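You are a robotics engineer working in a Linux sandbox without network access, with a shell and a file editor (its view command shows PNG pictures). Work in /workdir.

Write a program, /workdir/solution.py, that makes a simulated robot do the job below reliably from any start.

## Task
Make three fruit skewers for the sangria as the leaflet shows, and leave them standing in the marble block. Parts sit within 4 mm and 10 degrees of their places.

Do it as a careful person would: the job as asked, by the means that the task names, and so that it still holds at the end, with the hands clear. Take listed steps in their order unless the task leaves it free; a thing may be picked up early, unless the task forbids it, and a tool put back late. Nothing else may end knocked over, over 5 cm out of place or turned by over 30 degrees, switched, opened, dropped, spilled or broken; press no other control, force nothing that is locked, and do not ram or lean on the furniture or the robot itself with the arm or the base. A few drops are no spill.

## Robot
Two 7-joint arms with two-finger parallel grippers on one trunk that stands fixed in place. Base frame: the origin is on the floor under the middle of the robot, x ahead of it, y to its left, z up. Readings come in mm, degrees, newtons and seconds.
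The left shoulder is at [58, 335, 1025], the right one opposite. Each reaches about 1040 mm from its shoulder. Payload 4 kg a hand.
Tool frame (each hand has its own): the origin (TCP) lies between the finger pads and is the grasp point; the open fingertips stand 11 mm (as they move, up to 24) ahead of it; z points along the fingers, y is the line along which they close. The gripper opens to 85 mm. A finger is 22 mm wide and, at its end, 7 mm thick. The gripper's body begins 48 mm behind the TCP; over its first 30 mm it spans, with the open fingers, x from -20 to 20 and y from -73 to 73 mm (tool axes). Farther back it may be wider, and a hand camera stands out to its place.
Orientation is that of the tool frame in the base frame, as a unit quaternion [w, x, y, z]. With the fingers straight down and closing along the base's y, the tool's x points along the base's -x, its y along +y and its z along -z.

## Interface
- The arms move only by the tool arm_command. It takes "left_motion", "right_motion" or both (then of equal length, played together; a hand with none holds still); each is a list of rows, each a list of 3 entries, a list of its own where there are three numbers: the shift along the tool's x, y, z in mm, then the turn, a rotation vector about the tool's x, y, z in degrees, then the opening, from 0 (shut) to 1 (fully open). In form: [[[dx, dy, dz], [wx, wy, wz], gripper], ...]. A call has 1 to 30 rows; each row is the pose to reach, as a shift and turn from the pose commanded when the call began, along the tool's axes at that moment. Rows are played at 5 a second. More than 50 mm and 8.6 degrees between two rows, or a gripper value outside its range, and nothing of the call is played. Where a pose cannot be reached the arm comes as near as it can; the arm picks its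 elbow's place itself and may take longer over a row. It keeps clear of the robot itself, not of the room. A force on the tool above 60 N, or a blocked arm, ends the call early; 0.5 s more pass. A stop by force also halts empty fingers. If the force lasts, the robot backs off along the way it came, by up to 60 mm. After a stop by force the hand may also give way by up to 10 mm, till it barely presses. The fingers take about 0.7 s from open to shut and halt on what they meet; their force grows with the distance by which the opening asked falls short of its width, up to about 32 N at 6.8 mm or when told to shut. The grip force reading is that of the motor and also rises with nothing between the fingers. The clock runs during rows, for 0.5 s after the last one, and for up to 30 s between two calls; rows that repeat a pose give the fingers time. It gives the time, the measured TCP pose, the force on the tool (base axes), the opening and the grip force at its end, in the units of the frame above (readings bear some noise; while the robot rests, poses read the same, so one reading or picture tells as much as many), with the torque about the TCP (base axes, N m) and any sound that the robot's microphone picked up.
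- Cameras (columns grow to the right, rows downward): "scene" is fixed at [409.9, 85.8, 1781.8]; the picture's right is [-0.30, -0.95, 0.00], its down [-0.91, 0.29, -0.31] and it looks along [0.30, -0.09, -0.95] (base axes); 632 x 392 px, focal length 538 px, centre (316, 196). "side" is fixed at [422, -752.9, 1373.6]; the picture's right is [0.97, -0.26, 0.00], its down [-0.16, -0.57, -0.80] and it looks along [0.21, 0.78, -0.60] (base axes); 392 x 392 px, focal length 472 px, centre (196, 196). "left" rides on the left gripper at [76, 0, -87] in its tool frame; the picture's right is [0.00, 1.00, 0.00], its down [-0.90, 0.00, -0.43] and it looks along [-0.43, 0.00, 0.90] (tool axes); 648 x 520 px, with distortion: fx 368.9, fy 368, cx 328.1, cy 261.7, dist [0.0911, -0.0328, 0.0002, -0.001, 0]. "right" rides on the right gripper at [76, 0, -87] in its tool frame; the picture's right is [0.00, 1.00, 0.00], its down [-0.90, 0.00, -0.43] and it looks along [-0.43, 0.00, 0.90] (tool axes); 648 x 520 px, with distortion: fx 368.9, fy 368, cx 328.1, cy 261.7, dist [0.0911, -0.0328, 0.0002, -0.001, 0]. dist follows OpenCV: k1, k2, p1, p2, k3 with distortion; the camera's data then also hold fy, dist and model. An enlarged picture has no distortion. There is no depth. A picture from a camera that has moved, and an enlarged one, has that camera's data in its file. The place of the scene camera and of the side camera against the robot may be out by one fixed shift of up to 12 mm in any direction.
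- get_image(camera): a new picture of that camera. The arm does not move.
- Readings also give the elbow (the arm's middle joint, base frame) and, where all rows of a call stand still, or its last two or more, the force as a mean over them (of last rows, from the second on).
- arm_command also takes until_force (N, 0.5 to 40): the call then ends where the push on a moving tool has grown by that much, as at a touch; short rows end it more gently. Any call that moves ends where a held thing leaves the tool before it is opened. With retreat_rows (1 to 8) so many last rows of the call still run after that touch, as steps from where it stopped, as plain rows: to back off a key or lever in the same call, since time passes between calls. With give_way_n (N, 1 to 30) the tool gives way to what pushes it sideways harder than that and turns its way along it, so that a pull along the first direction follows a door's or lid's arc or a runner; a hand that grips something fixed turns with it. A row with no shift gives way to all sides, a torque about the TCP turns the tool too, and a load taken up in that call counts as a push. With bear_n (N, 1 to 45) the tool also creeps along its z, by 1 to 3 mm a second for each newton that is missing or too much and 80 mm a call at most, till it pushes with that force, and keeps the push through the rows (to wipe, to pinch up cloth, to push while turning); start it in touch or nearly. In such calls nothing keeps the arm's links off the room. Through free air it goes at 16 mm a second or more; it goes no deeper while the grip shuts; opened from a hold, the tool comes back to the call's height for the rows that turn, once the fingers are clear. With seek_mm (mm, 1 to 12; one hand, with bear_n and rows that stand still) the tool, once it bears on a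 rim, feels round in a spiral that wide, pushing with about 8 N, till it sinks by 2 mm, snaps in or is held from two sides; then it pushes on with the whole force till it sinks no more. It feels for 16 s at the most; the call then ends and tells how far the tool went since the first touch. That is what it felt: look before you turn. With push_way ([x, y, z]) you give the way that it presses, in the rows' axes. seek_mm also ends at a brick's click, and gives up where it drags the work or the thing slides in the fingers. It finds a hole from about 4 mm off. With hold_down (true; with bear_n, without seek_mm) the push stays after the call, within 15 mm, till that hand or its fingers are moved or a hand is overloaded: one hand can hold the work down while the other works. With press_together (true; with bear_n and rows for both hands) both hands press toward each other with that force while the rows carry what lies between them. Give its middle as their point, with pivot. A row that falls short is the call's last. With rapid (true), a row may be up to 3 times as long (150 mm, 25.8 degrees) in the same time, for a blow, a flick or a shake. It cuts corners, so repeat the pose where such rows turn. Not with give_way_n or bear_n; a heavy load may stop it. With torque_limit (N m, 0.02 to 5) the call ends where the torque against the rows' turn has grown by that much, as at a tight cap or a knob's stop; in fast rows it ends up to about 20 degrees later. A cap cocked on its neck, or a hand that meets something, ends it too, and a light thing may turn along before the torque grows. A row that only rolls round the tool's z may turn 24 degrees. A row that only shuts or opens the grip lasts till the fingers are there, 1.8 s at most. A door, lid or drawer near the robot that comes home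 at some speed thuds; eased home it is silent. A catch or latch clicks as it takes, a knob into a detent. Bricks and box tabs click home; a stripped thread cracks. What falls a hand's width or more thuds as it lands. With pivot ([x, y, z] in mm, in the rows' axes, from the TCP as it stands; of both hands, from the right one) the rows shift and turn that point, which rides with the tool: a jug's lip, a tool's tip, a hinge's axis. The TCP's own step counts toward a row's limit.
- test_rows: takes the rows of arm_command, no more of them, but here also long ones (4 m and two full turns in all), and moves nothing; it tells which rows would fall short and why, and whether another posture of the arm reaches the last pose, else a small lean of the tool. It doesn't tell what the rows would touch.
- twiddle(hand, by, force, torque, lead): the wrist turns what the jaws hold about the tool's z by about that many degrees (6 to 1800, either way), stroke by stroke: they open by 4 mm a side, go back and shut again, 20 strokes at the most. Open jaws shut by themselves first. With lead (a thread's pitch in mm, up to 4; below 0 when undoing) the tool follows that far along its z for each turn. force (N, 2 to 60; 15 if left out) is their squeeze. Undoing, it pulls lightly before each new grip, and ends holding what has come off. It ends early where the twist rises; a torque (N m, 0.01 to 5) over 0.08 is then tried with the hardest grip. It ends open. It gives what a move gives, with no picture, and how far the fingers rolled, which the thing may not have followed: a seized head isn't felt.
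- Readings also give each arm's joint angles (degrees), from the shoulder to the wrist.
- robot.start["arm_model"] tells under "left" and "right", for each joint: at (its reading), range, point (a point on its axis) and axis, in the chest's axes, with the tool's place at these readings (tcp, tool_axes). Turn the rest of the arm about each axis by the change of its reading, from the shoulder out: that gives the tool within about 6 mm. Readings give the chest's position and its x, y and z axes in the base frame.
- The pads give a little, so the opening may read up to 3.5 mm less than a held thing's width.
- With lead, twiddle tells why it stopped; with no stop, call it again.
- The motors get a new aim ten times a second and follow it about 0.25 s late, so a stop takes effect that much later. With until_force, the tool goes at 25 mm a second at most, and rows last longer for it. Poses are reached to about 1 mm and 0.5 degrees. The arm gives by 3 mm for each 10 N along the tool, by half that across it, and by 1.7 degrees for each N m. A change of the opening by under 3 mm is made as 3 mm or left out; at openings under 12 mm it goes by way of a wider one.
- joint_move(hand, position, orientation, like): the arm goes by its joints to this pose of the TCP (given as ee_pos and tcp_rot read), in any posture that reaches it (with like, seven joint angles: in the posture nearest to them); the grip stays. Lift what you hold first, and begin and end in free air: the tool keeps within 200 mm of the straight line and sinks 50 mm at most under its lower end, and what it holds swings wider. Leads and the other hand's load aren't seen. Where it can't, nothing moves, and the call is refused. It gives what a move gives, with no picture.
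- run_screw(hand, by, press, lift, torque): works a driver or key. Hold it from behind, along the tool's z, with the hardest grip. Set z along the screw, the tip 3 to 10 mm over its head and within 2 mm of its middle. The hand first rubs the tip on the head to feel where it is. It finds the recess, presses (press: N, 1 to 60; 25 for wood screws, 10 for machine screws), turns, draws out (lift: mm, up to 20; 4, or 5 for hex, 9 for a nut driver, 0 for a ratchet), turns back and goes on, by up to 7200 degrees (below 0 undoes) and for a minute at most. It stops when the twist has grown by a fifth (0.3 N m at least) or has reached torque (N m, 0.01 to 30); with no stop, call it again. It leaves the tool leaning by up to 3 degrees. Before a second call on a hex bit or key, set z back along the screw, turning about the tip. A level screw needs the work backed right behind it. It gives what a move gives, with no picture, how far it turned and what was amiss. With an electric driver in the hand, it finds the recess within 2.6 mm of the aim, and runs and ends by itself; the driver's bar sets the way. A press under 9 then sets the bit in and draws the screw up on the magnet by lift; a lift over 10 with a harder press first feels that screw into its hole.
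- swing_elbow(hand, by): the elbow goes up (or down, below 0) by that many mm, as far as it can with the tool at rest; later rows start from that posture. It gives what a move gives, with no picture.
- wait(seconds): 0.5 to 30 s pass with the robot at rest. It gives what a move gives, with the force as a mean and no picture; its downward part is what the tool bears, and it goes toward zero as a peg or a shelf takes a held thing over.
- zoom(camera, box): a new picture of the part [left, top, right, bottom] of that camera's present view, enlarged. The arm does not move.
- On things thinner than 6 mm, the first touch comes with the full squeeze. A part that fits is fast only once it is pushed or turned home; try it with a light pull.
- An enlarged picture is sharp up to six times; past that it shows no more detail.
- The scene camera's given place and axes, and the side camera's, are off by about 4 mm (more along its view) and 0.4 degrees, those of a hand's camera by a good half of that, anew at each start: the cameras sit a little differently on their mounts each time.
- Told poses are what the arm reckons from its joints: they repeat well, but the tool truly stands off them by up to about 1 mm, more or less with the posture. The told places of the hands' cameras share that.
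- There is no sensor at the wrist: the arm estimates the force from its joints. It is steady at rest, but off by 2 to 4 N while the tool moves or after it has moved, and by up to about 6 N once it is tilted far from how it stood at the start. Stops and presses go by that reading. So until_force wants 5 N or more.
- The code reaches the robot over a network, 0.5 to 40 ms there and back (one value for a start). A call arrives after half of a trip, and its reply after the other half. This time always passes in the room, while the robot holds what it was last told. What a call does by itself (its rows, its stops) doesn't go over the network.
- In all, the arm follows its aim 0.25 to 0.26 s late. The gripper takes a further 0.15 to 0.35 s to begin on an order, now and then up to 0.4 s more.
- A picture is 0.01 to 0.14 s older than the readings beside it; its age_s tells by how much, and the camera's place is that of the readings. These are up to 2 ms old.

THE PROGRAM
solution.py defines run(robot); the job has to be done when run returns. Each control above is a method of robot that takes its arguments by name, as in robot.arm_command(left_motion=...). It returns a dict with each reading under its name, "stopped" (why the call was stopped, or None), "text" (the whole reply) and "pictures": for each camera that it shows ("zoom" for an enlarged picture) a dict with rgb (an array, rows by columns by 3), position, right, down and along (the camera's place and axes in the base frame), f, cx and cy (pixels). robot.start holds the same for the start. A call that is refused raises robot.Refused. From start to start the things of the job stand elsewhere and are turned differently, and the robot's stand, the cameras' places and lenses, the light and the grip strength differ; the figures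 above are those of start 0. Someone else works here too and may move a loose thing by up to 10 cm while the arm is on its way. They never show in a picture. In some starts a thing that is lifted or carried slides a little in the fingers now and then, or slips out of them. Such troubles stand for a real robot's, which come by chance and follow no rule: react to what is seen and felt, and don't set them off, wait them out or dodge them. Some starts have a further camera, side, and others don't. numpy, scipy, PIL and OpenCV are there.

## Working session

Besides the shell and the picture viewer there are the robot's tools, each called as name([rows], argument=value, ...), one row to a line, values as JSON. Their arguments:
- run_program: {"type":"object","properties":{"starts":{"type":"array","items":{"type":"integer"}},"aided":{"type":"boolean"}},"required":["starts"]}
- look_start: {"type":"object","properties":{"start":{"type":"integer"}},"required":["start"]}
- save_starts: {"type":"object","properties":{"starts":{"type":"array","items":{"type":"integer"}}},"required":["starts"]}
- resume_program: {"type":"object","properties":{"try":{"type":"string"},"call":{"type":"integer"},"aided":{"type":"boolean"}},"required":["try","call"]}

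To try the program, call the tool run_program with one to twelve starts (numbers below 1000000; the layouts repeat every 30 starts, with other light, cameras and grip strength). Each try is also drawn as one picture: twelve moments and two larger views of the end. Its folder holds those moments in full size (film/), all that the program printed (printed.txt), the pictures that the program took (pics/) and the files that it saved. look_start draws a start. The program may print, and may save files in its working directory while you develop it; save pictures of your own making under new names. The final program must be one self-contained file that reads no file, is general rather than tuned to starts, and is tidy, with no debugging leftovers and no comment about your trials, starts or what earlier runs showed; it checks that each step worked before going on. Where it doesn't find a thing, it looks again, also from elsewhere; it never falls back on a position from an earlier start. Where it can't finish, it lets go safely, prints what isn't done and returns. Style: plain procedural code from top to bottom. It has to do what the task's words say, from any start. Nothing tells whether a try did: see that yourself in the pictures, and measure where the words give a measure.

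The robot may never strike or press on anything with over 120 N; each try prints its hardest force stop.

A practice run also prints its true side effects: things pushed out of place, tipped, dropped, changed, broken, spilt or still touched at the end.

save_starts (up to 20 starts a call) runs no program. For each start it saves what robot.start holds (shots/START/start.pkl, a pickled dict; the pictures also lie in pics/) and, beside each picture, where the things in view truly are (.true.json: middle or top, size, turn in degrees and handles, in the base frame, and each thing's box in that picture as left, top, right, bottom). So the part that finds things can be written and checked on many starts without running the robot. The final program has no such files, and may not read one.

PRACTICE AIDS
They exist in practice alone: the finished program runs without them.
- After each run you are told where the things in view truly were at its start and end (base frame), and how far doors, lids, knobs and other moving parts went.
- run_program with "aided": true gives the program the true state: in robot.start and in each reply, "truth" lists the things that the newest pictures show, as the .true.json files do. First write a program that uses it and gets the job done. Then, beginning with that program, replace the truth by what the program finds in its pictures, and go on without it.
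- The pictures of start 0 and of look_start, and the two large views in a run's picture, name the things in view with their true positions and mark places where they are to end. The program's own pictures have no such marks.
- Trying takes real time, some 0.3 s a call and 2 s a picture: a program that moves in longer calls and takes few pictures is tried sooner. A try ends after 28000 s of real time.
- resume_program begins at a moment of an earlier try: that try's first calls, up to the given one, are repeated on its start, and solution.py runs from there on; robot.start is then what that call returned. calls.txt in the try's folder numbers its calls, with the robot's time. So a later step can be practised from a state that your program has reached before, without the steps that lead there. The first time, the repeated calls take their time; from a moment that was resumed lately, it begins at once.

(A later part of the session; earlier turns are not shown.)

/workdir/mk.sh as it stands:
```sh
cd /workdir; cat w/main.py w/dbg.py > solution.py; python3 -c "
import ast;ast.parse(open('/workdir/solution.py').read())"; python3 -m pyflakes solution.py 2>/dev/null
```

run_program(starts=[20,21,22,23,24,25,26,27,28,29], aided=false)

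```text
start 20: the program ran to its end; ended at 768 s after 496 calls; force stops 0; side effects: none; picture: runs/023_start20/film.png
truly, at the start (base frame, mm): marble block middle [778.0, -19.0, 759.0], turned -92.0 degrees; bamboo skewer middle [598.0, 37.0, 748.0], turned 91.0 degrees; orange wheel middle [775.0, -216.0, 755.0], turned 39.0 degrees; melon ball middle [604.0, 354.0, 761.0], turned 156.0 degrees; lemon wheel middle [776.0, 354.0, 755.0], turned -15.0 degrees; cored strawberry middle [602.0, -309.0, 764.0], turned -111.0 degrees; bamboo skewer middle [639.0, -21.0, 748.0], turned -95.0 degrees; orange wheel middle [599.0, -213.0, 755.0], turned -11.0 degrees; melon ball middle [687.0, 356.0, 761.0], turned -39.0 degrees; lemon wheel middle [690.0, 258.0, 755.0], turned -81.0 degrees; cored strawberry middle [606.0, 261.0, 764.0], turned 135.0 degrees; bamboo skewer middle [692.0, -33.0, 748.0], turned 82.0 degrees; orange wheel middle [687.0, -309.0, 755.0], turned -26.0 degrees; melon ball middle [776.0, 261.0, 761.0], turned 108.0 degrees; lemon wheel middle [690.0, -219.0, 755.0], turned 77.0 degrees; cored strawberry middle [772.0, -317.0, 764.0], turned -116.0 degrees
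truly, at the end (base frame, mm): marble block middle [778.0, -19.0, 759.0], turned -92.0 degrees; bamboo skewer middle [778.0, -19.0, 840.0], turned -2.0 degrees; orange wheel middle [778.0, -19.0, 824.0], turned -14.0 degrees; melon ball middle [778.0, -19.0, 842.0], turned -157.0 degrees; lemon wheel middle [780.0, 59.0, 861.0], turned 16.0 degrees; cored strawberry middle [778.0, -19.0, 882.0], turned -163.0 degrees; bamboo skewer middle [781.0, 59.0, 840.0], turned -1.0 degrees; orange wheel middle [781.0, 59.0, 824.0], turned -62.0 degrees; melon ball middle [780.0, 59.0, 842.0], turned 11.0 degrees; lemon wheel middle [778.0, -19.0, 861.0], turned -33.0 degrees; cored strawberry middle [781.0, 59.0, 882.0], turned -176.0 degrees; bamboo skewer middle [775.0, -97.0, 840.0], turned -2.0 degrees; orange wheel middle [775.0, -96.0, 824.0], turned -78.0 degrees; melon ball middle [776.0, -98.0, 842.0], turned 159.0 degrees; lemon wheel middle [774.0, -97.0, 861.0], turned 25.0 degrees; cored strawberry middle [774.0, -96.0, 882.0], turned -165.0 degrees
Setback with the lemon for socket 1: the lemon slipped out of the fingers.
Skewer 1 is done.
Skewer 2 is done.
Skewer 3 is done.

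start 21: the program ran to its end; ended at 755 s after 460 calls; force stops 0; side effects: none; picture: runs/023_start21/film.png
truly, at the start (base frame, mm): marble block middle [760.0, 0.0, 759.0], turned -84.0 degrees; bamboo skewer middle [592.0, 12.0, 748.0], turned 89.0 degrees; orange wheel middle [780.0, -236.0, 755.0], turned 33.0 degrees; melon ball middle [596.0, 323.0, 761.0], turned 158.0 degrees; lemon wheel middle [768.0, 332.0, 755.0], turned -12.0 degrees; cored strawberry middle [597.0, -307.0, 764.0], turned -118.0 degrees; bamboo skewer middle [631.0, 6.0, 748.0], turned -88.0 degrees; orange wheel middle [606.0, -212.0, 755.0], turned -18.0 degrees; melon ball middle [679.0, 329.0, 761.0], turned -36.0 degrees; lemon wheel middle [686.0, 231.0, 755.0], turned -78.0 degrees; cored strawberry middle [603.0, 231.0, 764.0], turned 138.0 degrees; bamboo skewer middle [680.0, -51.0, 748.0], turned 90.0 degrees; orange wheel middle [682.0, -318.0, 755.0], turned -33.0 degrees; melon ball middle [772.0, 239.0, 761.0], turned 111.0 degrees; lemon wheel middle [696.0, -228.0, 755.0], turned 70.0 degrees; cored strawberry middle [765.0, -336.0, 764.0], turned -123.0 degrees
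truly, at the end (base frame, mm): marble block middle [760.0, 0.0, 759.0], turned -84.0 degrees; bamboo skewer middle [760.0, -1.0, 840.0], turned 6.0 degrees; orange wheel middle [759.0, -1.0, 824.0], turned -12.0 degrees; melon ball middle [759.0, -1.0, 842.0], turned -146.0 degrees; lemon wheel middle [752.0, 77.0, 861.0], turned 43.0 degrees; cored strawberry middle [760.0, -1.0, 882.0], turned -161.0 degrees; bamboo skewer middle [752.0, 77.0, 840.0], turned 6.0 degrees; orange wheel middle [751.0, 77.0, 824.0], turned -62.0 degrees; melon ball middle [751.0, 78.0, 842.0], turned 21.0 degrees; lemon wheel middle [759.0, 0.0, 861.0], turned -22.0 degrees; cored strawberry middle [752.0, 77.0, 882.0], turned -167.0 degrees; bamboo skewer middle [768.0, -78.0, 840.0], turned 6.0 degrees; orange wheel middle [768.0, -79.0, 824.0], turned -78.0 degrees; melon ball middle [767.0, -78.0, 842.0], turned 167.0 degrees; lemon wheel middle [768.0, -79.0, 861.0], turned 25.0 degrees; cored strawberry middle [768.0, -79.0, 882.0], turned -166.0 degrees
Skewer 1 is done.
Skewer 2 is done.
Skewer 3 is done.

start 22: the program ran to its end; ended at 718 s after 457 calls; force stops 0; side effects: none; picture: runs/023_start22/film.png
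truly, at the start (base frame, mm): marble block middle [776.0, -13.0, 759.0], turned -97.0 degrees; bamboo skewer middle [576.0, -50.0, 748.0], turned 83.0 degrees; orange wheel middle [770.0, -242.0, 755.0], turned 41.0 degrees; melon ball middle [600.0, 317.0, 761.0], turned 148.0 degrees; lemon wheel middle [771.0, 296.0, 755.0], turned -22.0 degrees; cored strawberry middle [599.0, -338.0, 764.0], turned -109.0 degrees; bamboo skewer middle [636.0, 35.0, 748.0], turned -88.0 degrees; orange wheel middle [594.0, -242.0, 755.0], turned -10.0 degrees; melon ball middle [683.0, 308.0, 761.0], turned -46.0 degrees; lemon wheel middle [673.0, 210.0, 755.0], turned -88.0 degrees; cored strawberry middle [591.0, 224.0, 764.0], turned 128.0 degrees; bamboo skewer middle [682.0, -78.0, 748.0], turned 87.0 degrees; orange wheel middle [684.0, -337.0, 755.0], turned -25.0 degrees; melon ball middle [759.0, 203.0, 761.0], turned 101.0 degrees; lemon wheel middle [685.0, -246.0, 755.0], turned 79.0 degrees; cored strawberry middle [769.0, -343.0, 764.0], turned -114.0 degrees
truly, at the end (base frame, mm): marble block middle [776.0, -13.0, 759.0], turned -97.0 degrees; bamboo skewer middle [766.0, -90.0, 840.0], turned -8.0 degrees; orange wheel middle [785.0, 65.0, 824.0], turned -17.0 degrees; melon ball middle [786.0, 65.0, 842.0], turned -169.0 degrees; lemon wheel middle [786.0, 65.0, 861.0], turned 19.0 degrees; cored strawberry middle [776.0, -13.0, 882.0], turned -167.0 degrees; bamboo skewer middle [776.0, -13.0, 840.0], turned -7.0 degrees; orange wheel middle [777.0, -13.0, 824.0], turned -66.0 degrees; melon ball middle [776.0, -12.0, 842.0], turned -2.0 degrees; lemon wheel middle [777.0, -13.0, 861.0], turned -45.0 degrees; cored strawberry middle [786.0, 65.0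, 882.0], turned 171.0 degrees; bamboo skewer middle [785.0, 65.0, 840.0], turned -8.0 degrees; orange wheel middle [766.0, -89.0, 824.0], turned -82.0 degrees; melon ball middle [765.0, -90.0, 842.0], turned 144.0 degrees; lemon wheel middle [766.0, -89.0, 861.0], turned 20.0 degrees; cored strawberry middle [767.0, -89.0, 882.0], turned -171.0 degrees
Skewer 1 is done.
Skewer 2 is done.
Skewer 3 is done.

start 23: the program ran to its end; ended at 1098 s after 629 calls; force stops 0; side effects: none; picture: runs/023_start23/film.png
truly, at the start (base frame, mm): marble block middle [742.0, -10.0, 759.0], turned -91.0 degrees; bamboo skewer middle [573.0, 16.0, 748.0], turned 85.0 degrees; orange wheel middle [775.0, -263.0, 755.0], turned 41.0 degrees; melon ball middle [591.0, 294.0, 761.0], turned 157.0 degrees; lemon wheel middle [762.0, 299.0, 755.0], turned -14.0 degrees; cored strawberry middle [604.0, -359.0, 764.0], turned -110.0 degrees; bamboo skewer middle [640.0, -21.0, 748.0], turned -86.0 degrees; orange wheel middle [599.0, -263.0, 755.0], turned -10.0 degrees; melon ball middle [674.0, 298.0, 761.0], turned -37.0 degrees; lemon wheel middle [679.0, 200.0, 755.0], turned -79.0 degrees; cored strawberry middle [596.0, 201.0, 764.0], turned 137.0 degrees; bamboo skewer middle [679.0, -1.0, 748.0], turned 90.0 degrees; orange wheel middle [689.0, -358.0, 755.0], turned -25.0 degrees; melon ball middle [765.0, 206.0, 761.0], turned 110.0 degrees; lemon wheel middle [690.0, -267.0, 755.0], turned 79.0 degrees; cored strawberry middle [774.0, -364.0, 764.0], turned -114.0 degrees
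truly, at the end (base frame, mm): marble block middle [742.0, -10.0, 759.0], turned -91.0 degrees; bamboo skewer middle [742.0, -11.0, 840.0], turned -1.0 degrees; orange wheel middle [743.0, 68.0, 824.0], turned -10.0 degrees; melon ball middle [741.0, -11.0, 842.0], turned -155.0 degrees; lemon wheel middle [743.0, 67.0, 861.0], turned 35.0 degrees; cored strawberry middle [742.0, -11.0, 882.0], turned -161.0 degrees; bamboo skewer middle [743.0, 68.0, 840.0], turned 0.0 degrees; orange wheel middle [742.0, -11.0, 824.0], turned -60.0 degrees; melon ball middle [742.0, 67.0, 842.0], turned 13.0 degrees; lemon wheel middle [742.0, -11.0, 861.0], turned -30.0 degrees; cored strawberry middle [744.0, 68.0, 882.0], turned -173.0 degrees; bamboo skewer middle [742.0, -89.0, 840.0], turned -1.0 degrees; orange wheel middle [742.0, -90.0, 824.0], turned -76.0 degrees; melon ball middle [740.0, -89.0, 842.0], turned 159.0 degrees; lemon wheel middle [742.0, -89.0, 861.0], turned 27.0 degrees; cored strawberry middle [741.0, -90.0, 882.0], turned -164.0 degrees
Setback with the skewer for socket 3: the fingers did not get round a skewer.
Setback with the skewer for socket 3: the fingers did not get round a skewer.
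Setback with the skewer for socket 3: the fingers did not get round a skewer.
Skewer 1 is done.
Skewer 2 is done.
Skewer 3 is done.

start 24: the program ran to its end; ended at 873 s after 549 calls; force stops 0; side effects: none; picture: runs/023_start24/film.png
truly, at the start (base frame, mm): marble block middle [773.0, -1.0, 759.0], turned -92.0 degrees; bamboo skewer middle [592.0, 59.0, 748.0], turned 88.0 degrees; orange wheel middle [762.0, -217.0, 755.0], turned 51.0 degrees; melon ball middle [600.0, 349.0, 761.0], turned 156.0 degrees; lemon wheel middle [772.0, 352.0, 755.0], turned -14.0 degrees; cored strawberry middle [610.0, -341.0, 764.0], turned -100.0 degrees; bamboo skewer middle [640.0, 16.0, 748.0], turned -93.0 degrees; orange wheel middle [589.0, -247.0, 755.0], turned 0.0 degrees; melon ball middle [684.0, 352.0, 761.0], turned -38.0 degrees; lemon wheel middle [687.0, 254.0, 755.0], turned -80.0 degrees; cored strawberry middle [604.0, 256.0, 764.0], turned 136.0 degrees; bamboo skewer middle [685.0, -24.0, 748.0], turned 96.0 degrees; orange wheel middle [694.0, -325.0, 755.0], turned -15.0 degrees; melon ball middle [773.0, 259.0, 761.0], turned 109.0 degrees; lemon wheel middle [679.0, -236.0, 755.0], turned 88.0 degrees; cored strawberry middle [778.0, -317.0, 764.0], turned -105.0 degrees
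truly, at the end (base frame, mm): marble block middle [773.0, -1.0, 759.0], turned -92.0 degrees; bamboo skewer middle [770.0, -79.0, 840.0], turned -2.0 degrees; orange wheel middle [776.0, 78.0, 824.0], turned 76.0 degrees; melon ball middle [773.0, -1.0, 842.0], turned -162.0 degrees; lemon wheel middle [776.0, 78.0, 861.0], turned 34.0 degrees; cored strawberry middle [770.0, -78.0, 882.0], turned -152.0 degrees; bamboo skewer middle [776.0, 78.0, 840.0], turned -2.0 degrees; orange wheel middle [773.0, -1.0, 824.0], turned -53.0 degrees; melon ball middle [776.0, 77.0, 842.0], turned 11.0 degrees; lemon wheel middle [773.0, 0.0, 861.0], turned -32.0 degrees; cored strawberry middle [777.0, 78.0, 882.0], turned -176.0 degrees; bamboo skewer middle [773.0, 0.0, 840.0], turned -2.0 degrees; orange wheel middle [769.0, -78.0, 824.0], turned -67.0 degrees; melon ball middle [771.0, -79.0, 842.0], turned 159.0 degrees; lemon wheel middle [770.0, -78.0, 861.0], turned 37.0 degrees; cored strawberry middle [773.0, -1.0, 882.0], turned 139.0 degrees
Setback with the orange for socket 1: the orange slipped out of the fingers.
Setback with the strawberry for socket 2: the strawberry slipped out of the fingers.
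Skewer 1 is done.
Skewer 2 is done.
Skewer 3 is done.

start 25: the program ran to its end; ended at 818 s after 520 calls; force stops 0; side effects: none; picture: runs/023_start25/film.png
truly, at the start (base frame, mm): marble block middle [763.0, -7.0, 759.0], turned -82.0 degrees; bamboo skewer middle [570.0, 47.0, 748.0], turned 94.0 degrees; orange wheel middle [770.0, -206.0, 755.0], turned 48.0 degrees; melon ball middle [598.0, 320.0, 761.0], turned 152.0 degrees; lemon wheel middle [769.0, 309.0, 755.0], turned -19.0 degrees; cored strawberry middle [613.0, -323.0, 764.0], turned -102.0 degrees; bamboo skewer middle [639.0, -12.0, 748.0], turned -96.0 degrees; orange wheel middle [596.0, -228.0, 755.0], turned -2.0 degrees; melon ball middle [681.0, 316.0, 761.0], turned -42.0 degrees; lemon wheel middle [677.0, 218.0, 755.0], turned -85.0 degrees; cored strawberry middle [594.0, 227.0, 764.0], turned 132.0 degrees; bamboo skewer middle [683.0, -17.0, 748.0], turned 89.0 degrees; orange wheel middle [697.0, -311.0, 755.0], turned -18.0 degrees; melon ball middle [764.0, 216.0, 761.0], turned 104.0 degrees; lemon wheel middle [686.0, -221.0, 755.0], turned 86.0 degrees; cored strawberry middle [782.0, -306.0, 764.0], turned -107.0 degrees
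truly, at the end (base frame, mm): marble block middle [763.0, -7.0, 759.0], turned -82.0 degrees; bamboo skewer middle [774.0, -84.0, 840.0], turned 8.0 degrees; orange wheel middle [751.0, 69.0, 824.0], turned 6.0 degrees; melon ball middle [750.0, 69.0, 842.0], turned -150.0 degrees; lemon wheel middle [751.0, 69.0, 861.0], turned 31.0 degrees; cored strawberry middle [774.0, -84.0, 882.0], turned -150.0 degrees; bamboo skewer middle [763.0, -8.0, 840.0], turned 9.0 degrees; orange wheel middle [764.0, -8.0, 824.0], turned -45.0 degrees; melon ball middle [762.0, -8.0, 842.0], turned 17.0 degrees; lemon wheel middle [763.0, -8.0, 861.0], turned -19.0 degrees; cored strawberry middle [751.0, 69.0, 882.0], turned -170.0 degrees; bamboo skewer middle [751.0, 69.0, 840.0], turned 9.0 degrees; orange wheel middle [774.0, -85.0, 824.0], turned -30.0 degrees; melon ball middle [773.0, -85.0, 842.0], turned 167.0 degrees; lemon wheel middle [775.0, -85.0, 861.0], turned 45.0 degrees; cored strawberry middle [762.0, -8.0, 882.0], turned -149.0 degrees
Setback with the orange for socket 3: stopped in row 1 (right hand): the held thing left the tool; the commanded pose is now the measured one.
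Setback with the lemon for socket 1: the lemon slipped out of the fingers.
Skewer 1 is done.
Skewer 2 is done.
Skewer 3 is done.

start 26: the program ran to its end; ended at 705 s after 457 calls; force stops 0; side effects: none; picture: runs/023_start26/film.png
truly, at the start (base frame, mm): marble block middle [780.0, 27.0, 759.0], turned -96.0 degrees; bamboo skewer middle [566.0, -3.0, 748.0], turned 86.0 degrees; orange wheel middle [762.0, -233.0, 755.0], turned 43.0 degrees; melon ball middle [594.0, 351.0, 761.0], turned 155.0 degrees; lemon wheel middle [765.0, 350.0, 755.0], turned -15.0 degrees; cored strawberry middle [595.0, -337.0, 764.0], turned -107.0 degrees; bamboo skewer middle [621.0, -21.0, 748.0], turned -85.0 degrees; orange wheel middle [586.0, -242.0, 755.0], turned -7.0 degrees; melon ball middle [677.0, 352.0, 761.0], turned -39.0 degrees; lemon wheel middle [679.0, 253.0, 755.0], turned -81.0 degrees; cored strawberry middle [596.0, 257.0, 764.0], turned 135.0 degrees; bamboo skewer middle [695.0, -15.0, 748.0], turned 98.0 degrees; orange wheel middle [680.0, -332.0, 755.0], turned -22.0 degrees; melon ball middle [765.0, 257.0, 761.0], turned 108.0 degrees; lemon wheel middle [677.0, -241.0, 755.0], turned 81.0 degrees; cored strawberry middle [765.0, -334.0, 764.0], turned -112.0 degrees
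truly, at the end (base frame, mm): marble block middle [780.0, 27.0, 759.0], turned -96.0 degrees; bamboo skewer middle [771.0, -51.0, 840.0], turned -7.0 degrees; orange wheel middle [788.0, 104.0, 824.0], turned -12.0 degrees; melon ball middle [779.0, 27.0, 842.0], turned -162.0 degrees; lemon wheel middle [788.0, 104.0, 861.0], turned 29.0 degrees; cored strawberry middle [771.0, -51.0, 882.0], turned -164.0 degrees; bamboo skewer middle [780.0, 27.0, 840.0], turned -6.0 degrees; orange wheel middle [780.0, 27.0, 824.0], turned -63.0 degrees; melon ball middle [787.0, 104.0, 842.0], turned 7.0 degrees; lemon wheel middle [779.0, 27.0, 861.0], turned -37.0 degrees; cored strawberry middle [788.0, 104.0, 882.0], turned 179.0 degrees; bamboo skewer middle [788.0, 104.0, 840.0], turned -6.0 degrees; orange wheel middle [771.0, -51.0, 824.0], turned -78.0 degrees; melon ball middle [771.0, -51.0, 842.0], turned 153.0 degrees; lemon wheel middle [772.0, -51.0, 861.0], turned 25.0 degrees; cored strawberry middle [780.0, 26.0, 882.0], turned -168.0 degrees
Skewer 1 is done.
Skewer 2 is done.
Skewer 3 is done.

start 27: the program ran to its end; ended at 725 s after 460 calls; force stops 0; side effects: none; picture: runs/023_start27/film.png
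truly, at the start (base frame, mm): marble block middle [784.0, 12.0, 759.0], turned -93.0 degrees; bamboo skewer middle [572.0, -27.0, 748.0], turned 89.0 degrees; orange wheel middle [772.0, -230.0, 755.0], turned 36.0 degrees; melon ball middle [594.0, 309.0, 761.0], turned 157.0 degrees; lemon wheel middle [765.0, 313.0, 755.0], turned -14.0 degrees; cored strawberry middle [593.0, -311.0, 764.0], turned -115.0 degrees; bamboo skewer middle [617.0, 26.0, 748.0], turned -95.0 degrees; orange wheel middle [597.0, -215.0, 755.0], turned -15.0 degrees; melon ball middle [677.0, 312.0, 761.0], turned -37.0 degrees; lemon wheel middle [681.0, 214.0, 755.0], turned -80.0 degrees; cored strawberry middle [598.0, 216.0, 764.0], turned 137.0 degrees; bamboo skewer middle [665.0, 52.0, 748.0], turned 90.0 degrees; orange wheel middle [678.0, -317.0, 755.0], turned -30.0 degrees; melon ball middle [767.0, 220.0, 761.0], turned 109.0 degrees; lemon wheel middle [687.0, -226.0, 755.0], turned 73.0 degrees; cored strawberry middle [762.0, -331.0, 764.0], turned -119.0 degrees
truly, at the end (base frame, mm): marble block middle [784.0, 12.0, 759.0], turned -93.0 degrees; bamboo skewer middle [780.0, -65.0, 840.0], turned -3.0 degrees; orange wheel middle [784.0, 12.0, 824.0], turned -18.0 degrees; melon ball middle [784.0, 12.0, 842.0], turned -156.0 degrees; lemon wheel middle [788.0, 91.0, 861.0], turned 25.0 degrees; cored strawberry middle [784.0, 11.0, 882.0], turned -166.0 degrees; bamboo skewer middle [784.0, 12.0, 840.0], turned -3.0 degrees; orange wheel middle [789.0, 91.0, 824.0], turned -68.0 degrees; melon ball middle [787.0, 90.0, 842.0], turned 11.0 degrees; lemon wheel middle [784.0, 13.0, 861.0], turned -32.0 degrees; cored strawberry middle [788.0, 91.0, 882.0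], turned -176.0 degrees; bamboo skewer middle [789.0, 91.0, 840.0], turned -3.0 degrees; orange wheel middle [780.0, -65.0, 824.0], turned -84.0 degrees; melon ball middle [779.0, -65.0, 842.0], turned 156.0 degrees; lemon wheel middle [781.0, -65.0, 861.0], turned 16.0 degrees; cored strawberry middle [779.0, -65.0, 882.0], turned -169.0 degrees
Skewer 1 is done.
Skewer 2 is done.
Skewer 3 is done.

start 28: the program ran to its end; ended at 738 s after 458 calls; force stops 0; side effects: none; picture: runs/023_start28/film.png
truly, at the start (base frame, mm): marble block middle [764.0, 7.0, 759.0], turned -90.0 degrees; bamboo skewer middle [581.0, 49.0, 748.0], turned 90.0 degrees; orange wheel middle [778.0, -242.0, 755.0], turned 33.0 degrees; melon ball middle [596.0, 331.0, 761.0], turned 152.0 degrees; lemon wheel middle [767.0, 320.0, 755.0], turned -19.0 degrees; cored strawberry middle [596.0, -315.0, 764.0], turned -117.0 degrees; bamboo skewer middle [625.0, -40.0, 748.0], turned -88.0 degrees; orange wheel middle [603.0, -219.0, 755.0], turned -17.0 degrees; melon ball middle [679.0, 327.0, 761.0], turned -42.0 degrees; lemon wheel middle [675.0, 229.0, 755.0], turned -85.0 degrees; cored strawberry middle [592.0, 238.0, 764.0], turned 132.0 degrees; bamboo skewer middle [678.0, -2.0, 748.0], turned 91.0 degrees; orange wheel middle [680.0, -325.0, 755.0], turned -32.0 degrees; melon ball middle [761.0, 227.0, 761.0], turned 104.0 degrees; lemon wheel middle [693.0, -235.0, 755.0], turned 71.0 degrees; cored strawberry middle [763.0, -342.0, 764.0], turned -122.0 degrees
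truly, at the end (base frame, mm): marble block middle [764.0, 7.0, 759.0], turned -90.0 degrees; bamboo skewer middle [764.0, -71.0, 840.0], turned 0.0 degrees; orange wheel middle [764.0, 7.0, 824.0], turned -18.0 degrees; melon ball middle [763.0, 86.0, 842.0], turned -159.0 degrees; lemon wheel middle [764.0, 85.0, 861.0], turned 31.0 degrees; cored strawberry middle [764.0, 8.0, 882.0], turned -166.0 degrees; bamboo skewer middle [764.0, 7.0, 840.0], turned 0.0 degrees; orange wheel middle [764.0, 86.0, 824.0], turned -61.0 degrees; melon ball middle [763.0, 7.0, 842.0], turned 8.0 degrees; lemon wheel middle [765.0, 8.0, 861.0], turned -35.0 degrees; cored strawberry middle [764.0, 86.0, 882.0], turned -178.0 degrees; bamboo skewer middle [764.0, 86.0, 840.0], turned 0.0 degrees; orange wheel middle [765.0, -70.0, 824.0], turned -82.0 degrees; melon ball middle [763.0, -71.0, 842.0], turned 155.0 degrees; lemon wheel middle [764.0, -71.0, 861.0], turned 20.0 degrees; cored strawberry middle [764.0, -71.0, 882.0], turned -171.0 degrees
Skewer 1 is done.
Skewer 2 is done.
Skewer 3 is done.

start 29: the program ran to its end; ended at 738 s after 458 calls; force stops 0; side effects: none; picture: runs/023_start29/film.png
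truly, at the start (base frame, mm): marble block middle [757.0, 3.0, 759.0], turned -97.0 degrees; bamboo skewer middle [557.0, -46.0, 748.0], turned 87.0 degrees; orange wheel middle [782.0, -265.0, 755.0], turned 41.0 degrees; melon ball middle [609.0, 329.0, 761.0], turned 153.0 degrees; lemon wheel middle [780.0, 322.0, 755.0], turned -18.0 degrees; cored strawberry middle [611.0, -361.0, 764.0], turned -110.0 degrees; bamboo skewer middle [620.0, 6.0, 748.0], turned -104.0 degrees; orange wheel middle [606.0, -265.0, 755.0], turned -10.0 degrees; melon ball middle [692.0, 327.0, 761.0], turned -41.0 degrees; lemon wheel middle [690.0, 229.0, 755.0], turned -84.0 degrees; cored strawberry middle [607.0, 236.0, 764.0], turned 133.0 degrees; bamboo skewer middle [675.0, 6.0, 748.0], turned 92.0 degrees; orange wheel middle [696.0, -360.0, 755.0], turned -25.0 degrees; melon ball middle [776.0, 229.0, 761.0], turned 105.0 degrees; lemon wheel middle [697.0, -269.0, 755.0], turned 79.0 degrees; cored strawberry middle [781.0, -366.0, 764.0], turned -114.0 degrees
truly, at the end (base frame, mm): marble block middle [757.0, 3.0, 759.0], turned -97.0 degrees; bamboo skewer middle [748.0, -75.0, 840.0], turned -7.0 degrees; orange wheel middle [756.0, 2.0, 824.0], turned -17.0 degrees; melon ball middle [765.0, 80.0, 842.0], turned -165.0 degrees; lemon wheel middle [766.0, 80.0, 861.0], turned 25.0 degrees; cored strawberry middle [756.0, 2.0, 882.0], turned -168.0 degrees; bamboo skewer middle [757.0, 2.0, 840.0], turned -7.0 degrees; orange wheel middle [765.0, 81.0, 824.0], turned -67.0 degrees; melon ball middle [755.0, 2.0, 842.0], turned 3.0 degrees; lemon wheel middle [756.0, 2.0, 861.0], turned -41.0 degrees; cored strawberry middle [766.0, 80.0, 882.0], turned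 176.0 degrees; bamboo skewer middle [766.0, 80.0, 840.0], turned -7.0 degrees; orange wheel middle [747.0, -76.0, 824.0], turned -82.0 degrees; melon ball middle [747.0, -75.0, 842.0], turned 149.0 degrees; lemon wheel middle [747.0, -75.0, 861.0], turned 21.0 degrees; cored strawberry middle [747.0, -75.0, 882.0], turned -171.0 degrees
Skewer 1 is done.
Skewer 2 is done.
Skewer 3 is done.
```

```bash
cd /workdir; sed -n 88,135p runs/023_start23/calls.txt | cut -c1-120 | paste - - - ; ls runs/023_start23/pics | head -70 | paste - - - - - -
```

```text
88 154.4 s arm_command	89 155.8 s arm_command	90 155.8 s get_image
91 158.0 s arm_command	92 161.2 s arm_command	93 163.9 s arm_command
94 163.9 s get_image	95 167.4 s arm_command	96 170.9 s arm_command
97 172.2 s arm_command	98 172.3 s get_image	99 175.9 s arm_command
100 177.5 s arm_command	101 180.9 s arm_command	102 182.3 s arm_command
103 183.6 s arm_command	104 183.6 s get_image	105 185.4 s arm_command
106 185.4 s get_image	107 187.4 s arm_command	108 187.4 s get_image
109 190.6 s arm_command	110 192.8 s arm_command	111 194.9 s arm_command
112 194.9 s get_image	113 196.7 s arm_command	114 196.7 s get_image
115 198.7 s arm_command	116 198.7 s get_image	117 210.0 s arm_command
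118 212.8 s arm_command	119 212.8 s get_image	120 216.5 s arm_command
121 220.6 s arm_command	122 221.9 s arm_command	123 221.9 s get_image
124 225.1 s arm_command	125 228.3 s arm_command	126 231.0 s arm_command
127 231.0 s get_image	128 234.7 s arm_command	129 238.0 s arm_command
130 240.1 s arm_command	131 240.1 s get_image	132 242.4 s arm_command
133 245.8 s arm_command	134 248.5 s arm_command	135 248.5 s get_image
000_left.json	000_left.png	000_right.json	000_right.png	000_scene.json	000_scene.png
000_side.json	000_side.png	006_left.json	006_left.png	007_left.json	007_left.png
009_left.json	009_left.png	012_left.json	012_left.png	015_right.json	015_right.png
017_right.json	017_right.png	019_right.json	019_right.png	021_right.json	021_right.png
025_left.json	025_left.png	032_left.json	032_left.png	037_left.json	037_left.png
040_zoom.json	040_zoom.png	042_zoom.json	042_zoom.png	043_zoom.json	043_zoom.png
052_left.json	052_left.png	056_right.json	056_right.png	063_right.json	063_right.png
068_right.json	068_right.png	071_zoom.json	071_zoom.png	073_zoom.json	073_zoom.png
074_zoom.json	074_zoom.png	083_right.json	083_right.png	087_left.json	087_left.png
092_right.json	092_right.png	098_left.json	098_left.png	103_right.json	103_right.png
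108_left.json	108_left.png	113_right.json	113_right.png	117_left.json	117_left.png
122_right.json	122_right.png	129_left.json	129_left.png		
```

View /workdir/runs/023_start23/film.png

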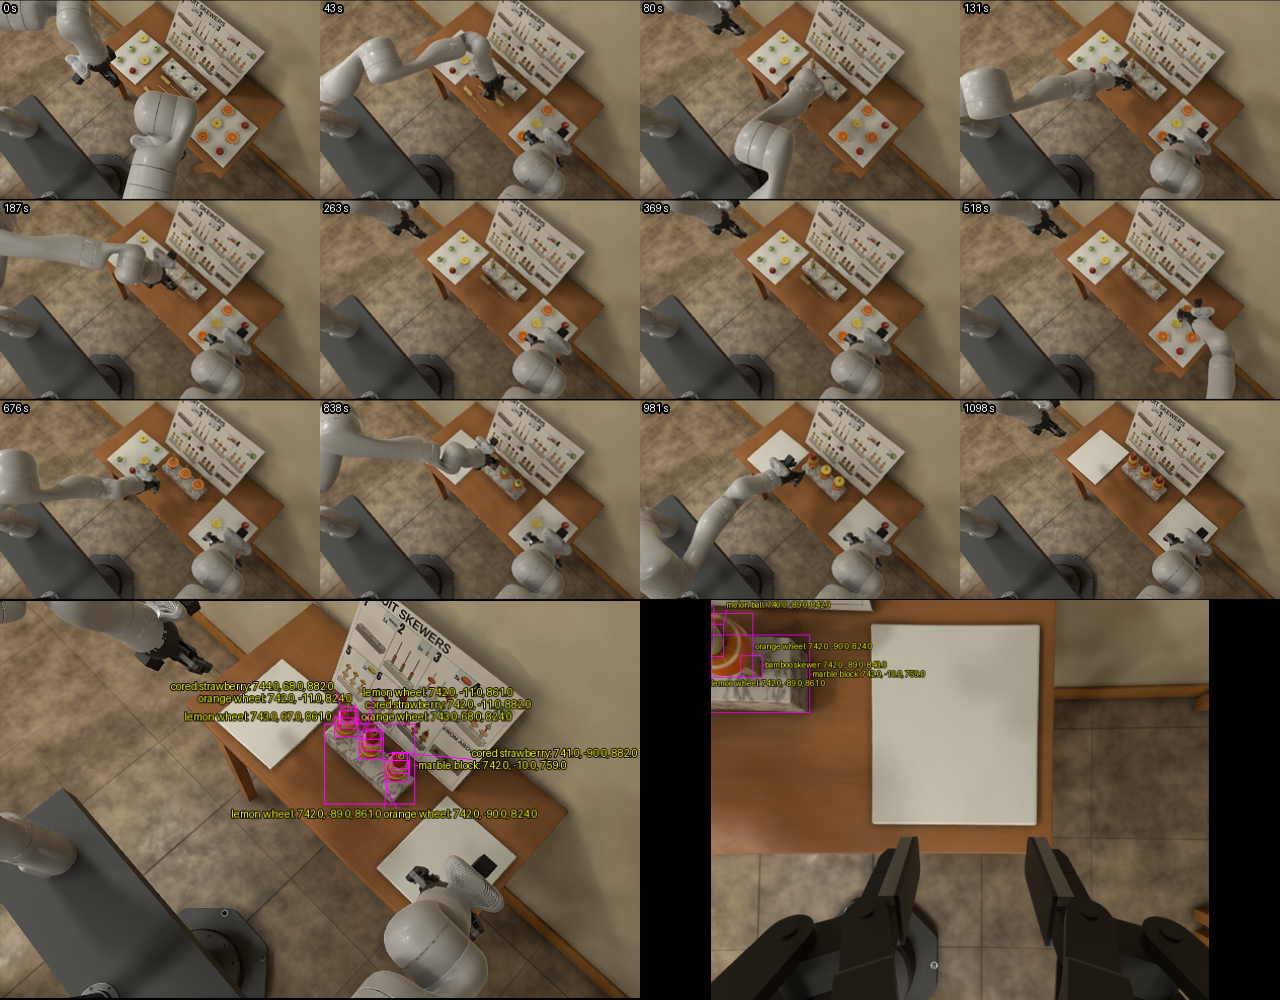

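```bash
cd /workdir; sh mk.sh; cat w/v.py; cat w/g.py; cat w/rp.py
```

```text
"""v.py RUN.START [from to] : trace"""
import sys; sys.path.insert(0,'/workdir/w')
from lg import *
from scipy.spatial.transform import Rotation
np.set_printoptions(suppress=True,precision=1,linewidth=220)
def tp(r,h):
    w,x,y,z=r[h+'_tcp_rot']; return np.array(r[h+'_ee_pos']),Rotation.from_quat([x,y,z,w]).as_matrix()
def yt(R): return np.degrees(np.arctan2([R[0,1],R[2,0]],[-R[1,1],-R[2,2]]))
def short(o):
    if isinstance(o,np.ndarray): return str(o)
    if isinstance(o,(float,np.floating)): return f'{o:.2f}'
    if isinstance(o,(tuple,list)): return '('+', '.join(short(x) for x in o)+')'
    if isinstance(o,dict): return '{'+', '.join(k+':'+short(v) for k,v in o.items())+'}'
    if hasattr(o,'__dict__'): return short(vars(o))
    return str(o)
def rgb(p): return cv2.imdecode(p['rgb'],1) if p['rgb'].ndim<3 else p['rgb']
def trace(L,a=0,b=10**9,only=None):
    n=0
    for e in L:
        if e['t']=='call': n=e['n']
        if not a<=n<=b: continue
        if e['t']=='call':
            if only: continue
            r=e['r']; st='/'.join(x for x in e['stack'] if x not in('g','command','add_part','call'))
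            if e['name'] in('get_image','zoom'): print(n,st,e['name'],e['kw'].get('camera')); continue
            h='left' if 'left_motion' in e['kw'] or e['kw'].get('hand')=='left' else 'right'
            t,R=tp(r,h); rows=e['kw'].get(h+'_motion',[])
            print(n,f"{r['time']:.0f}s",st,h[0],len(rows),t,yt(R),'op',r[h+'_opening'],'F',np.array(r[h+'_ft_force']),(r['stopped'] or '')[:48])
        elif e['t']=='fn':
            if only and e['name'] not in only: continue
            print('   ',n,e['name'],'<',e['by'],short(e['args']),'->',short(e['out']),short(e['load']) if e['load'] else '', short({h:(c.place,c.gains*100) for h,c in e['cams'].items()}) if e.get('cams') else '')
        elif e['t']=='refused': print('REFUSED',e['name'],e['why'])
if __name__=='__main__':
    L=load(sys.argv[1]); a=int(sys.argv[2]) if len(sys.argv)>2 else 0; b=int(sys.argv[3]) if len(sys.argv)>3 else 10**9
    trace(L,a,b,sys.argv[4].split(',') if len(sys.argv)>4 else None)
"""g.py RUN.START a b : grasps and put-downs with the true loose things"""
from rp import *
np.set_printoptions(precision=0)
L=load(sys.argv[1]); a=int(sys.argv[2]); b=int(sys.argv[3]); n=0; truth=None; last=None
def T(kind): return [(tuple(int(v) for v in x.raw['centre']),int(x.raw['yaw']),x.raw['tilt']) for x in truths(Record(truth=truth or [])) if x.kind==kind and (abs(x.at[1])<190 or x.raw['tilt'] not in(0,180))and not(x.at[2]>815 and x.raw['tilt']<3)]
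for e in L:
    if e['t']=='call':
        n=e['n']; r=e['r']
        if e['name'] in('get_image',): truth=r.get('truth')
        if a<=n<=b and e['name']=='arm_command':
            h='left' if 'left_motion' in e['kw'] else 'right'; t,R=tp(r,h)
            if e['stack'][-2:]==['set_opening','command'] and 'put_down' in e['stack']: print(n,'   released',h,t,yt(R))
            s=r['stopped'] or ''
            if s and 'as was asked' not in s: print(n,'   STOP',s[:90])
    if not a<=n<=b or e['t']!='fn': continue
    if e['name']=='choose_grasp':
        g=e['out']; d=f"{g.thing.kind} {g.thing.at} yaw {g.thing.yaw:.0f} lean {g.thing.lean} {g.hand} {g.angles} w{g.width} op{g.opening} end {g.end and round(g.end)}"
        if d!=last: print(n,'choose',d,'| true',T(g.thing.kind))
        last=d
    if e['name']=='close_on': print(n,'   closed')
    if e['name']=='check_fingers': print(n,'   check_fingers ->',bool(e['load']))
    if e['name']=='in_place': print(n,'in_place',e['args'],e['out'])
"""replay helpers: build a job from a log and feed recorded pictures to main.py's functions"""
from v import *
import main as M
from types import SimpleNamespace as Record
KIND={'bamboo skewer':'skewer','orange wheel':'orange','melon ball':'melon','lemon wheel':'lemon','cored strawberry':'strawberry'}
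class Fake:
    def __init__(s,start): s.start=start; s.pic=None
    def get_image(s,camera): return {'pictures':{camera:s.pic}}
    def zoom(s,camera,box): return {'pictures':{'zoom':s.pic}}
def frames(run):
    """(tag, hand, pic, last reply, truth, zoom)"""
    L=load(run)
    if 'cam' in L[0]:
        n=int(rdir(run).split('start')[1]); start=pickle.load(open(f'/workdir/shots/{n}/start.pkl','rb'))
        return start,[Record(n=i,tag=e['tag'],hand=e['cam'],pic=e['pic'],last=e['last'],truth=e['truth'],zoom=e['pic'].get('dist') is None) for i,e in enumerate(L) if e['cam'] in('left','right')]
    out=[]; last=L[0]['r']
    for e in L:
        if e['t']!='call': continue
        if e['name'] in('get_image','zoom'):
            out.append(Record(n=e['n'],tag='/'.join(x for x in e['stack'] if x not in('g','add_part','call','look')),hand=e['kw']['camera'],pic=list(e['r']['pictures'].values())[0],last=last,truth=e['r'].get('truth'),zoom=e['name']=='zoom'))
        else: last=e['r']
    return L[0]['r'],out
def feed(job,f):
    job.reply=f.last; job.robot.pic=dict(f.pic,rgb=rgb(f.pic)); job.hand=f.hand
def pic_of(job,f):
    feed(job,f); return M.look(job,f.hand)
def setup(run):
    start,F=frames(run)
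    job=Record(robot=Fake(start),reply=start,stacks=[[],[],[]],things=[],blocks={},load=None,tried=[],ground=np.full(M.MAP_SIZE,740,np.float32))
    job.cameras={h:M.told_camera(job,h) for h in M.SIDE}
    for h in M.SIDE:
        f=[f for f in F if f.hand==h and not f.zoom][0]; feed(job,f); M.calibrate(job,h,M.look(job,h))
        M.raise_map(job.ground,M.find_board(pic_of(job,f)),749)
        for f in [f for f in F if f.hand==h and not f.zoom and abs(f.last[h+'_ee_pos'][1])<5 and f.last[h+'_ee_pos'][2]>920][:1]:
            b=job.blocks[h]=M.find_block(pic_of(job,f)); M.raise_map(job.ground,b.top+M.turned(M.rectangle(72,236),b.yaw),778)
    for h in M.SIDE: job.blocks.setdefault(h,Record(top=np.array([0,0,778.]),yaw=0))
    return job,F
def truths(f):
    out=[]
    for t in f.truth:
        k=KIND.get(t['name'])
        if not k: continue
        c=np.array(t['centre'],float); y=t.get('yaw',t.get('turn',0))
        if k=='skewer' and c[2]<790: y+=180; c=c-52.5*M.heading(y)
        out.append(Record(kind=k,at=c,yaw=y,raw=t))
    return out
```

run_program(starts=[23,25], aided=true)

```text
start 23: the program ran to its end; ended at 865 s after 529 calls; force stops 0; side effects: none; picture: runs/024_start23/film.png
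truly, at the start (base frame, mm): marble block middle [742.0, -10.0, 759.0], turned -91.0 degrees; bamboo skewer middle [573.0, 16.0, 748.0], turned 85.0 degrees; orange wheel middle [775.0, -263.0, 755.0], turned 41.0 degrees; melon ball middle [591.0, 294.0, 761.0], turned 157.0 degrees; lemon wheel middle [762.0, 299.0, 755.0], turned -14.0 degrees; cored strawberry middle [604.0, -359.0, 764.0], turned -110.0 degrees; bamboo skewer middle [640.0, -21.0, 748.0], turned -86.0 degrees; orange wheel middle [599.0, -263.0, 755.0], turned -10.0 degrees; melon ball middle [674.0, 298.0, 761.0], turned -37.0 degrees; lemon wheel middle [679.0, 200.0, 755.0], turned -79.0 degrees; cored strawberry middle [596.0, 201.0, 764.0], turned 137.0 degrees; bamboo skewer middle [679.0, -1.0, 748.0], turned 90.0 degrees; orange wheel middle [689.0, -358.0, 755.0], turned -25.0 degrees; melon ball middle [765.0, 206.0, 761.0], turned 110.0 degrees; lemon wheel middle [690.0, -267.0, 755.0], turned 79.0 degrees; cored strawberry middle [774.0, -364.0, 764.0], turned -114.0 degrees
truly, at the end (base frame, mm): marble block middle [742.0, -10.0, 759.0], turned -91.0 degrees; bamboo skewer middle [742.0, -11.0, 840.0], turned -1.0 degrees; orange wheel middle [744.0, 68.0, 824.0], turned -11.0 degrees; melon ball middle [741.0, -10.0, 842.0], turned -153.0 degrees; lemon wheel middle [743.0, 68.0, 861.0], turned 35.0 degrees; cored strawberry middle [742.0, -11.0, 882.0], turned -161.0 degrees; bamboo skewer middle [744.0, 68.0, 840.0], turned -1.0 degrees; orange wheel middle [742.0, -11.0, 824.0], turned -59.0 degrees; melon ball middle [743.0, 68.0, 842.0], turned 13.0 degrees; lemon wheel middle [742.0, -11.0, 861.0], turned -29.0 degrees; cored strawberry middle [743.0, 68.0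, 882.0], turned -174.0 degrees; bamboo skewer middle [742.0, -89.0, 840.0], turned -1.0 degrees; orange wheel middle [742.0, -90.0, 824.0], turned -76.0 degrees; melon ball middle [741.0, -88.0, 842.0], turned 159.0 degrees; lemon wheel middle [742.0, -89.0, 861.0], turned 27.0 degrees; cored strawberry middle [742.0, -88.0, 882.0], turned -164.0 degrees
Setback with the skewer for socket 3: the fingers did not get round a skewer.
Skewer 1 is done.
Skewer 2 is done.
Skewer 3 is done.
calls 529 real 497

start 25: the program ran to its end; ended at 826 s after 531 calls; force stops 0; side effects: none; picture: runs/024_start25/film.png
truly, at the start (base frame, mm): marble block middle [763.0, -7.0, 759.0], turned -82.0 degrees; bamboo skewer middle [570.0, 47.0, 748.0], turned 94.0 degrees; orange wheel middle [770.0, -206.0, 755.0], turned 48.0 degrees; melon ball middle [598.0, 320.0, 761.0], turned 152.0 degrees; lemon wheel middle [769.0, 309.0, 755.0], turned -19.0 degrees; cored strawberry middle [613.0, -323.0, 764.0], turned -102.0 degrees; bamboo skewer middle [639.0, -12.0, 748.0], turned -96.0 degrees; orange wheel middle [596.0, -228.0, 755.0], turned -2.0 degrees; melon ball middle [681.0, 316.0, 761.0], turned -42.0 degrees; lemon wheel middle [677.0, 218.0, 755.0], turned -85.0 degrees; cored strawberry middle [594.0, 227.0, 764.0], turned 132.0 degrees; bamboo skewer middle [683.0, -17.0, 748.0], turned 89.0 degrees; orange wheel middle [697.0, -311.0, 755.0], turned -18.0 degrees; melon ball middle [764.0, 216.0, 761.0], turned 104.0 degrees; lemon wheel middle [686.0, -221.0, 755.0], turned 86.0 degrees; cored strawberry middle [782.0, -306.0, 764.0], turned -107.0 degrees
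truly, at the end (base frame, mm): marble block middle [763.0, -7.0, 759.0], turned -82.0 degrees; bamboo skewer middle [763.0, -8.0, 840.0], turned 8.0 degrees; orange wheel middle [750.0, 70.0, 824.0], turned 7.0 degrees; melon ball middle [751.0, 70.0, 842.0], turned -151.0 degrees; lemon wheel middle [751.0, 70.0, 861.0], turned 39.0 degrees; cored strawberry middle [774.0, -85.0, 882.0], turned -144.0 degrees; bamboo skewer middle [775.0, -85.0, 840.0], turned 8.0 degrees; orange wheel middle [762.0, -9.0, 824.0], turned -45.0 degrees; melon ball middle [762.0, -7.0, 842.0], turned 20.0 degrees; lemon wheel middle [763.0, -8.0, 861.0], turned -27.0 degrees; cored strawberry middle [751.0, 69.0, 882.0], turned -170.0 degrees; bamboo skewer middle [751.0, 70.0, 840.0], turned 8.0 degrees; orange wheel middle [775.0, -85.0, 824.0], turned 17.0 degrees; melon ball middle [773.0, -85.0, 842.0], turned 163.0 degrees; lemon wheel middle [774.0, -85.0, 861.0], turned 44.0 degrees; cored strawberry middle [763.0, -8.0, 882.0], turned -150.0 degrees
Setback with the skewer for socket 3: no loose skewer is seen within reach.
Setback with the orange for socket 3: the orange slipped out of the fingers.
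Skewer 1 is done.
Skewer 2 is done.
Skewer 3 is done.
calls 531 real 472
```

```bash
cd /workdir/w; timeout 200 python3 g.py 24.23 0 190 | cut -c1-260; echo; timeout 200 python3 g.py 24.25 0 130 | cut -c1-260
```

```text
18 choose skewer [646. -74. 740.] yaw 94 lean 0 left [ 94. -22.] w16 op30 end None | true [((573, 16, 748), 85, 90), ((640, -21, 748), -86, 90), ((679, -1, 748), 90, 90)]
20 choose skewer [644. -71. 740.] yaw 94 lean 0 left [ 94. -22.] w16 op30 end None | true [((573, 16, 748), 85, 90), ((640, -21, 748), -86, 90), ((679, -1, 748), 90, 90)]
27    closed
42 in_place ['skewer', 0] True
43 choose skewer [579.  67. 740.] yaw 266 lean 0 right [-94. -22.] w16 op30 end None | true [((573, 16, 748), 85, 90), ((679, -1, 748), 90, 90)]
45 choose skewer [577.  67. 740.] yaw 265 lean 0 right [-95. -22.] w16 op30 end None | true [((573, 16, 748), 85, 90), ((679, -1, 748), 90, 90)]
52    closed
67 in_place ['skewer', 1] True
68 choose skewer [678.  51. 740.] yaw 270 lean 0 left [ 0. 40.] w60 op74 end 40 | true [((679, -1, 748), 90, 90)]
70 choose skewer [679.  51. 740.] yaw 270 lean 0 right [-90. -10.] w16 op22 end None | true [((679, -1, 748), 90, 90)]
74 choose skewer [679.  50. 740.] yaw 270 lean 0 left [ 0. 40.] w60 op74 end 40 | true [((679, -1, 748), 90, 90)]
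78 choose skewer [679.  51. 740.] yaw 270 lean 0 right [-90. -10.] w16 op22 end None | true [((679, -1, 748), 90, 90)]
82 choose skewer [679.  50. 740.] yaw 270 lean 0 left [ 0. 40.] w60 op74 end 40 | true [((679, -1, 748), 90, 90)]
86 choose skewer [679.  52. 740.] yaw 270 lean 0 right [-90. -10.] w16 op22 end None | true [((679, -1, 748), 90, 90)]
90 choose skewer [679.  50. 740.] yaw 270 lean 0 left [-0. 40.] w60 op74 end 40 | true [((679, -1, 748), 90, 90)]
94 choose skewer [679.  52. 740.] yaw 270 lean 0 right [-90. -10.] w16 op22 end None | true [((679, -1, 748), 90, 90)]
98 choose skewer [679.  50. 740.] yaw 270 lean 0 left [-0. 40.] w60 op74 end 40 | true [((679, -1, 748), 90, 90)]
117 choose skewer [680.  49. 740.] yaw 269 lean 0 left [-1. 40.] w60 op74 end 40 | true [((679, -1, 748), 90, 90)]
119 choose skewer [679.  51. 740.] yaw 270 lean 0 right [-90. -10.] w16 op22 end None | true [((679, -1, 748), 90, 90)]
123 choose skewer [679.  50. 740.] yaw 270 lean 0 left [ 0. 40.] w60 op74 end 40 | true [((679, -1, 748), 90, 90)]
127 choose skewer [679.  52. 740.] yaw 270 lean 0 right [-90. -10.] w16 op22 end None | true [((679, -1, 748), 90, 90)]
131 choose skewer [679.  50. 740.] yaw 270 lean 0 left [-0. 40.] w60 op74 end 40 | true [((679, -1, 748), 90, 90)]
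135 choose skewer [679.  51. 740.] yaw 270 lean 0 right [-90. -10.] w16 op22 end None | true [((679, -1, 748), 90, 90)]
146    closed
166 in_place ['skewer', 2] True
167 choose orange [ 776. -263.  749.] yaw 0 lean 0 right [50. 40.] w54 op68 end None | true []
170 choose orange [ 776. -262.  749.] yaw 0 lean 0 right [50. 40.] w54 op68 end None | true []
178    closed

18 choose skewer [683.  34. 740.] yaw 268 lean 0 right [-92. -22.] w16 op30 end None | true [((570, 47, 748), 94, 90), ((639, -12, 748), -96, 90), ((683, -17, 748), 89, 90)]
20 choose skewer [684.  36. 740.] yaw 269 lean 0 right [-91. -22.] w16 op30 end None | true [((570, 47, 748), 94, 90), ((639, -12, 748), -96, 90), ((683, -17, 748), 89, 90)]
27    closed
42 in_place ['skewer', 0] True
43 choose skewer [634. -61. 740.] yaw 84 lean 0 left [ 84. -22.] w16 op30 end None | true [((570, 47, 748), 94, 90), ((639, -12, 748), -96, 90)]
45 choose skewer [566. 101. 740.] yaw 274 lean 0 right [-86. -22.] w16 op30 end None | true [((570, 47, 748), 94, 90), ((701, -69, 748), -100, 90)]
48 choose skewer [566. 100. 740.] yaw 274 lean 0 right [-86. -22.] w16 op30 end None | true [((570, 47, 748), 94, 90), ((701, -69, 748), -100, 90)]
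55    closed
70 in_place ['skewer', 1] True
87 choose skewer [ 695. -117.  740.] yaw 82 lean 0 right [82. 40.] w16 op30 end 40 | true [((701, -69, 748), -100, 90)]
89 choose skewer [ 693. -121.  740.] yaw 81 lean 0 right [81. 40.] w16 op30 end 40 | true [((701, -69, 748), -100, 90)]
95    closed
101    released right [630.   0. 768.] [90. 40.]
105 choose skewer [630.  12. 740.] yaw 90 lean 0 left [ 90. -22.] w16 op30 end None | true [((629, 62, 748), -90, 90)]
107 choose skewer [629.   9. 740.] yaw 90 lean 0 left [ 90. -22.] w16 op30 end None | true [((629, 62, 748), -90, 90)]
114    closed
130 in_place ['skewer', 2] True
```

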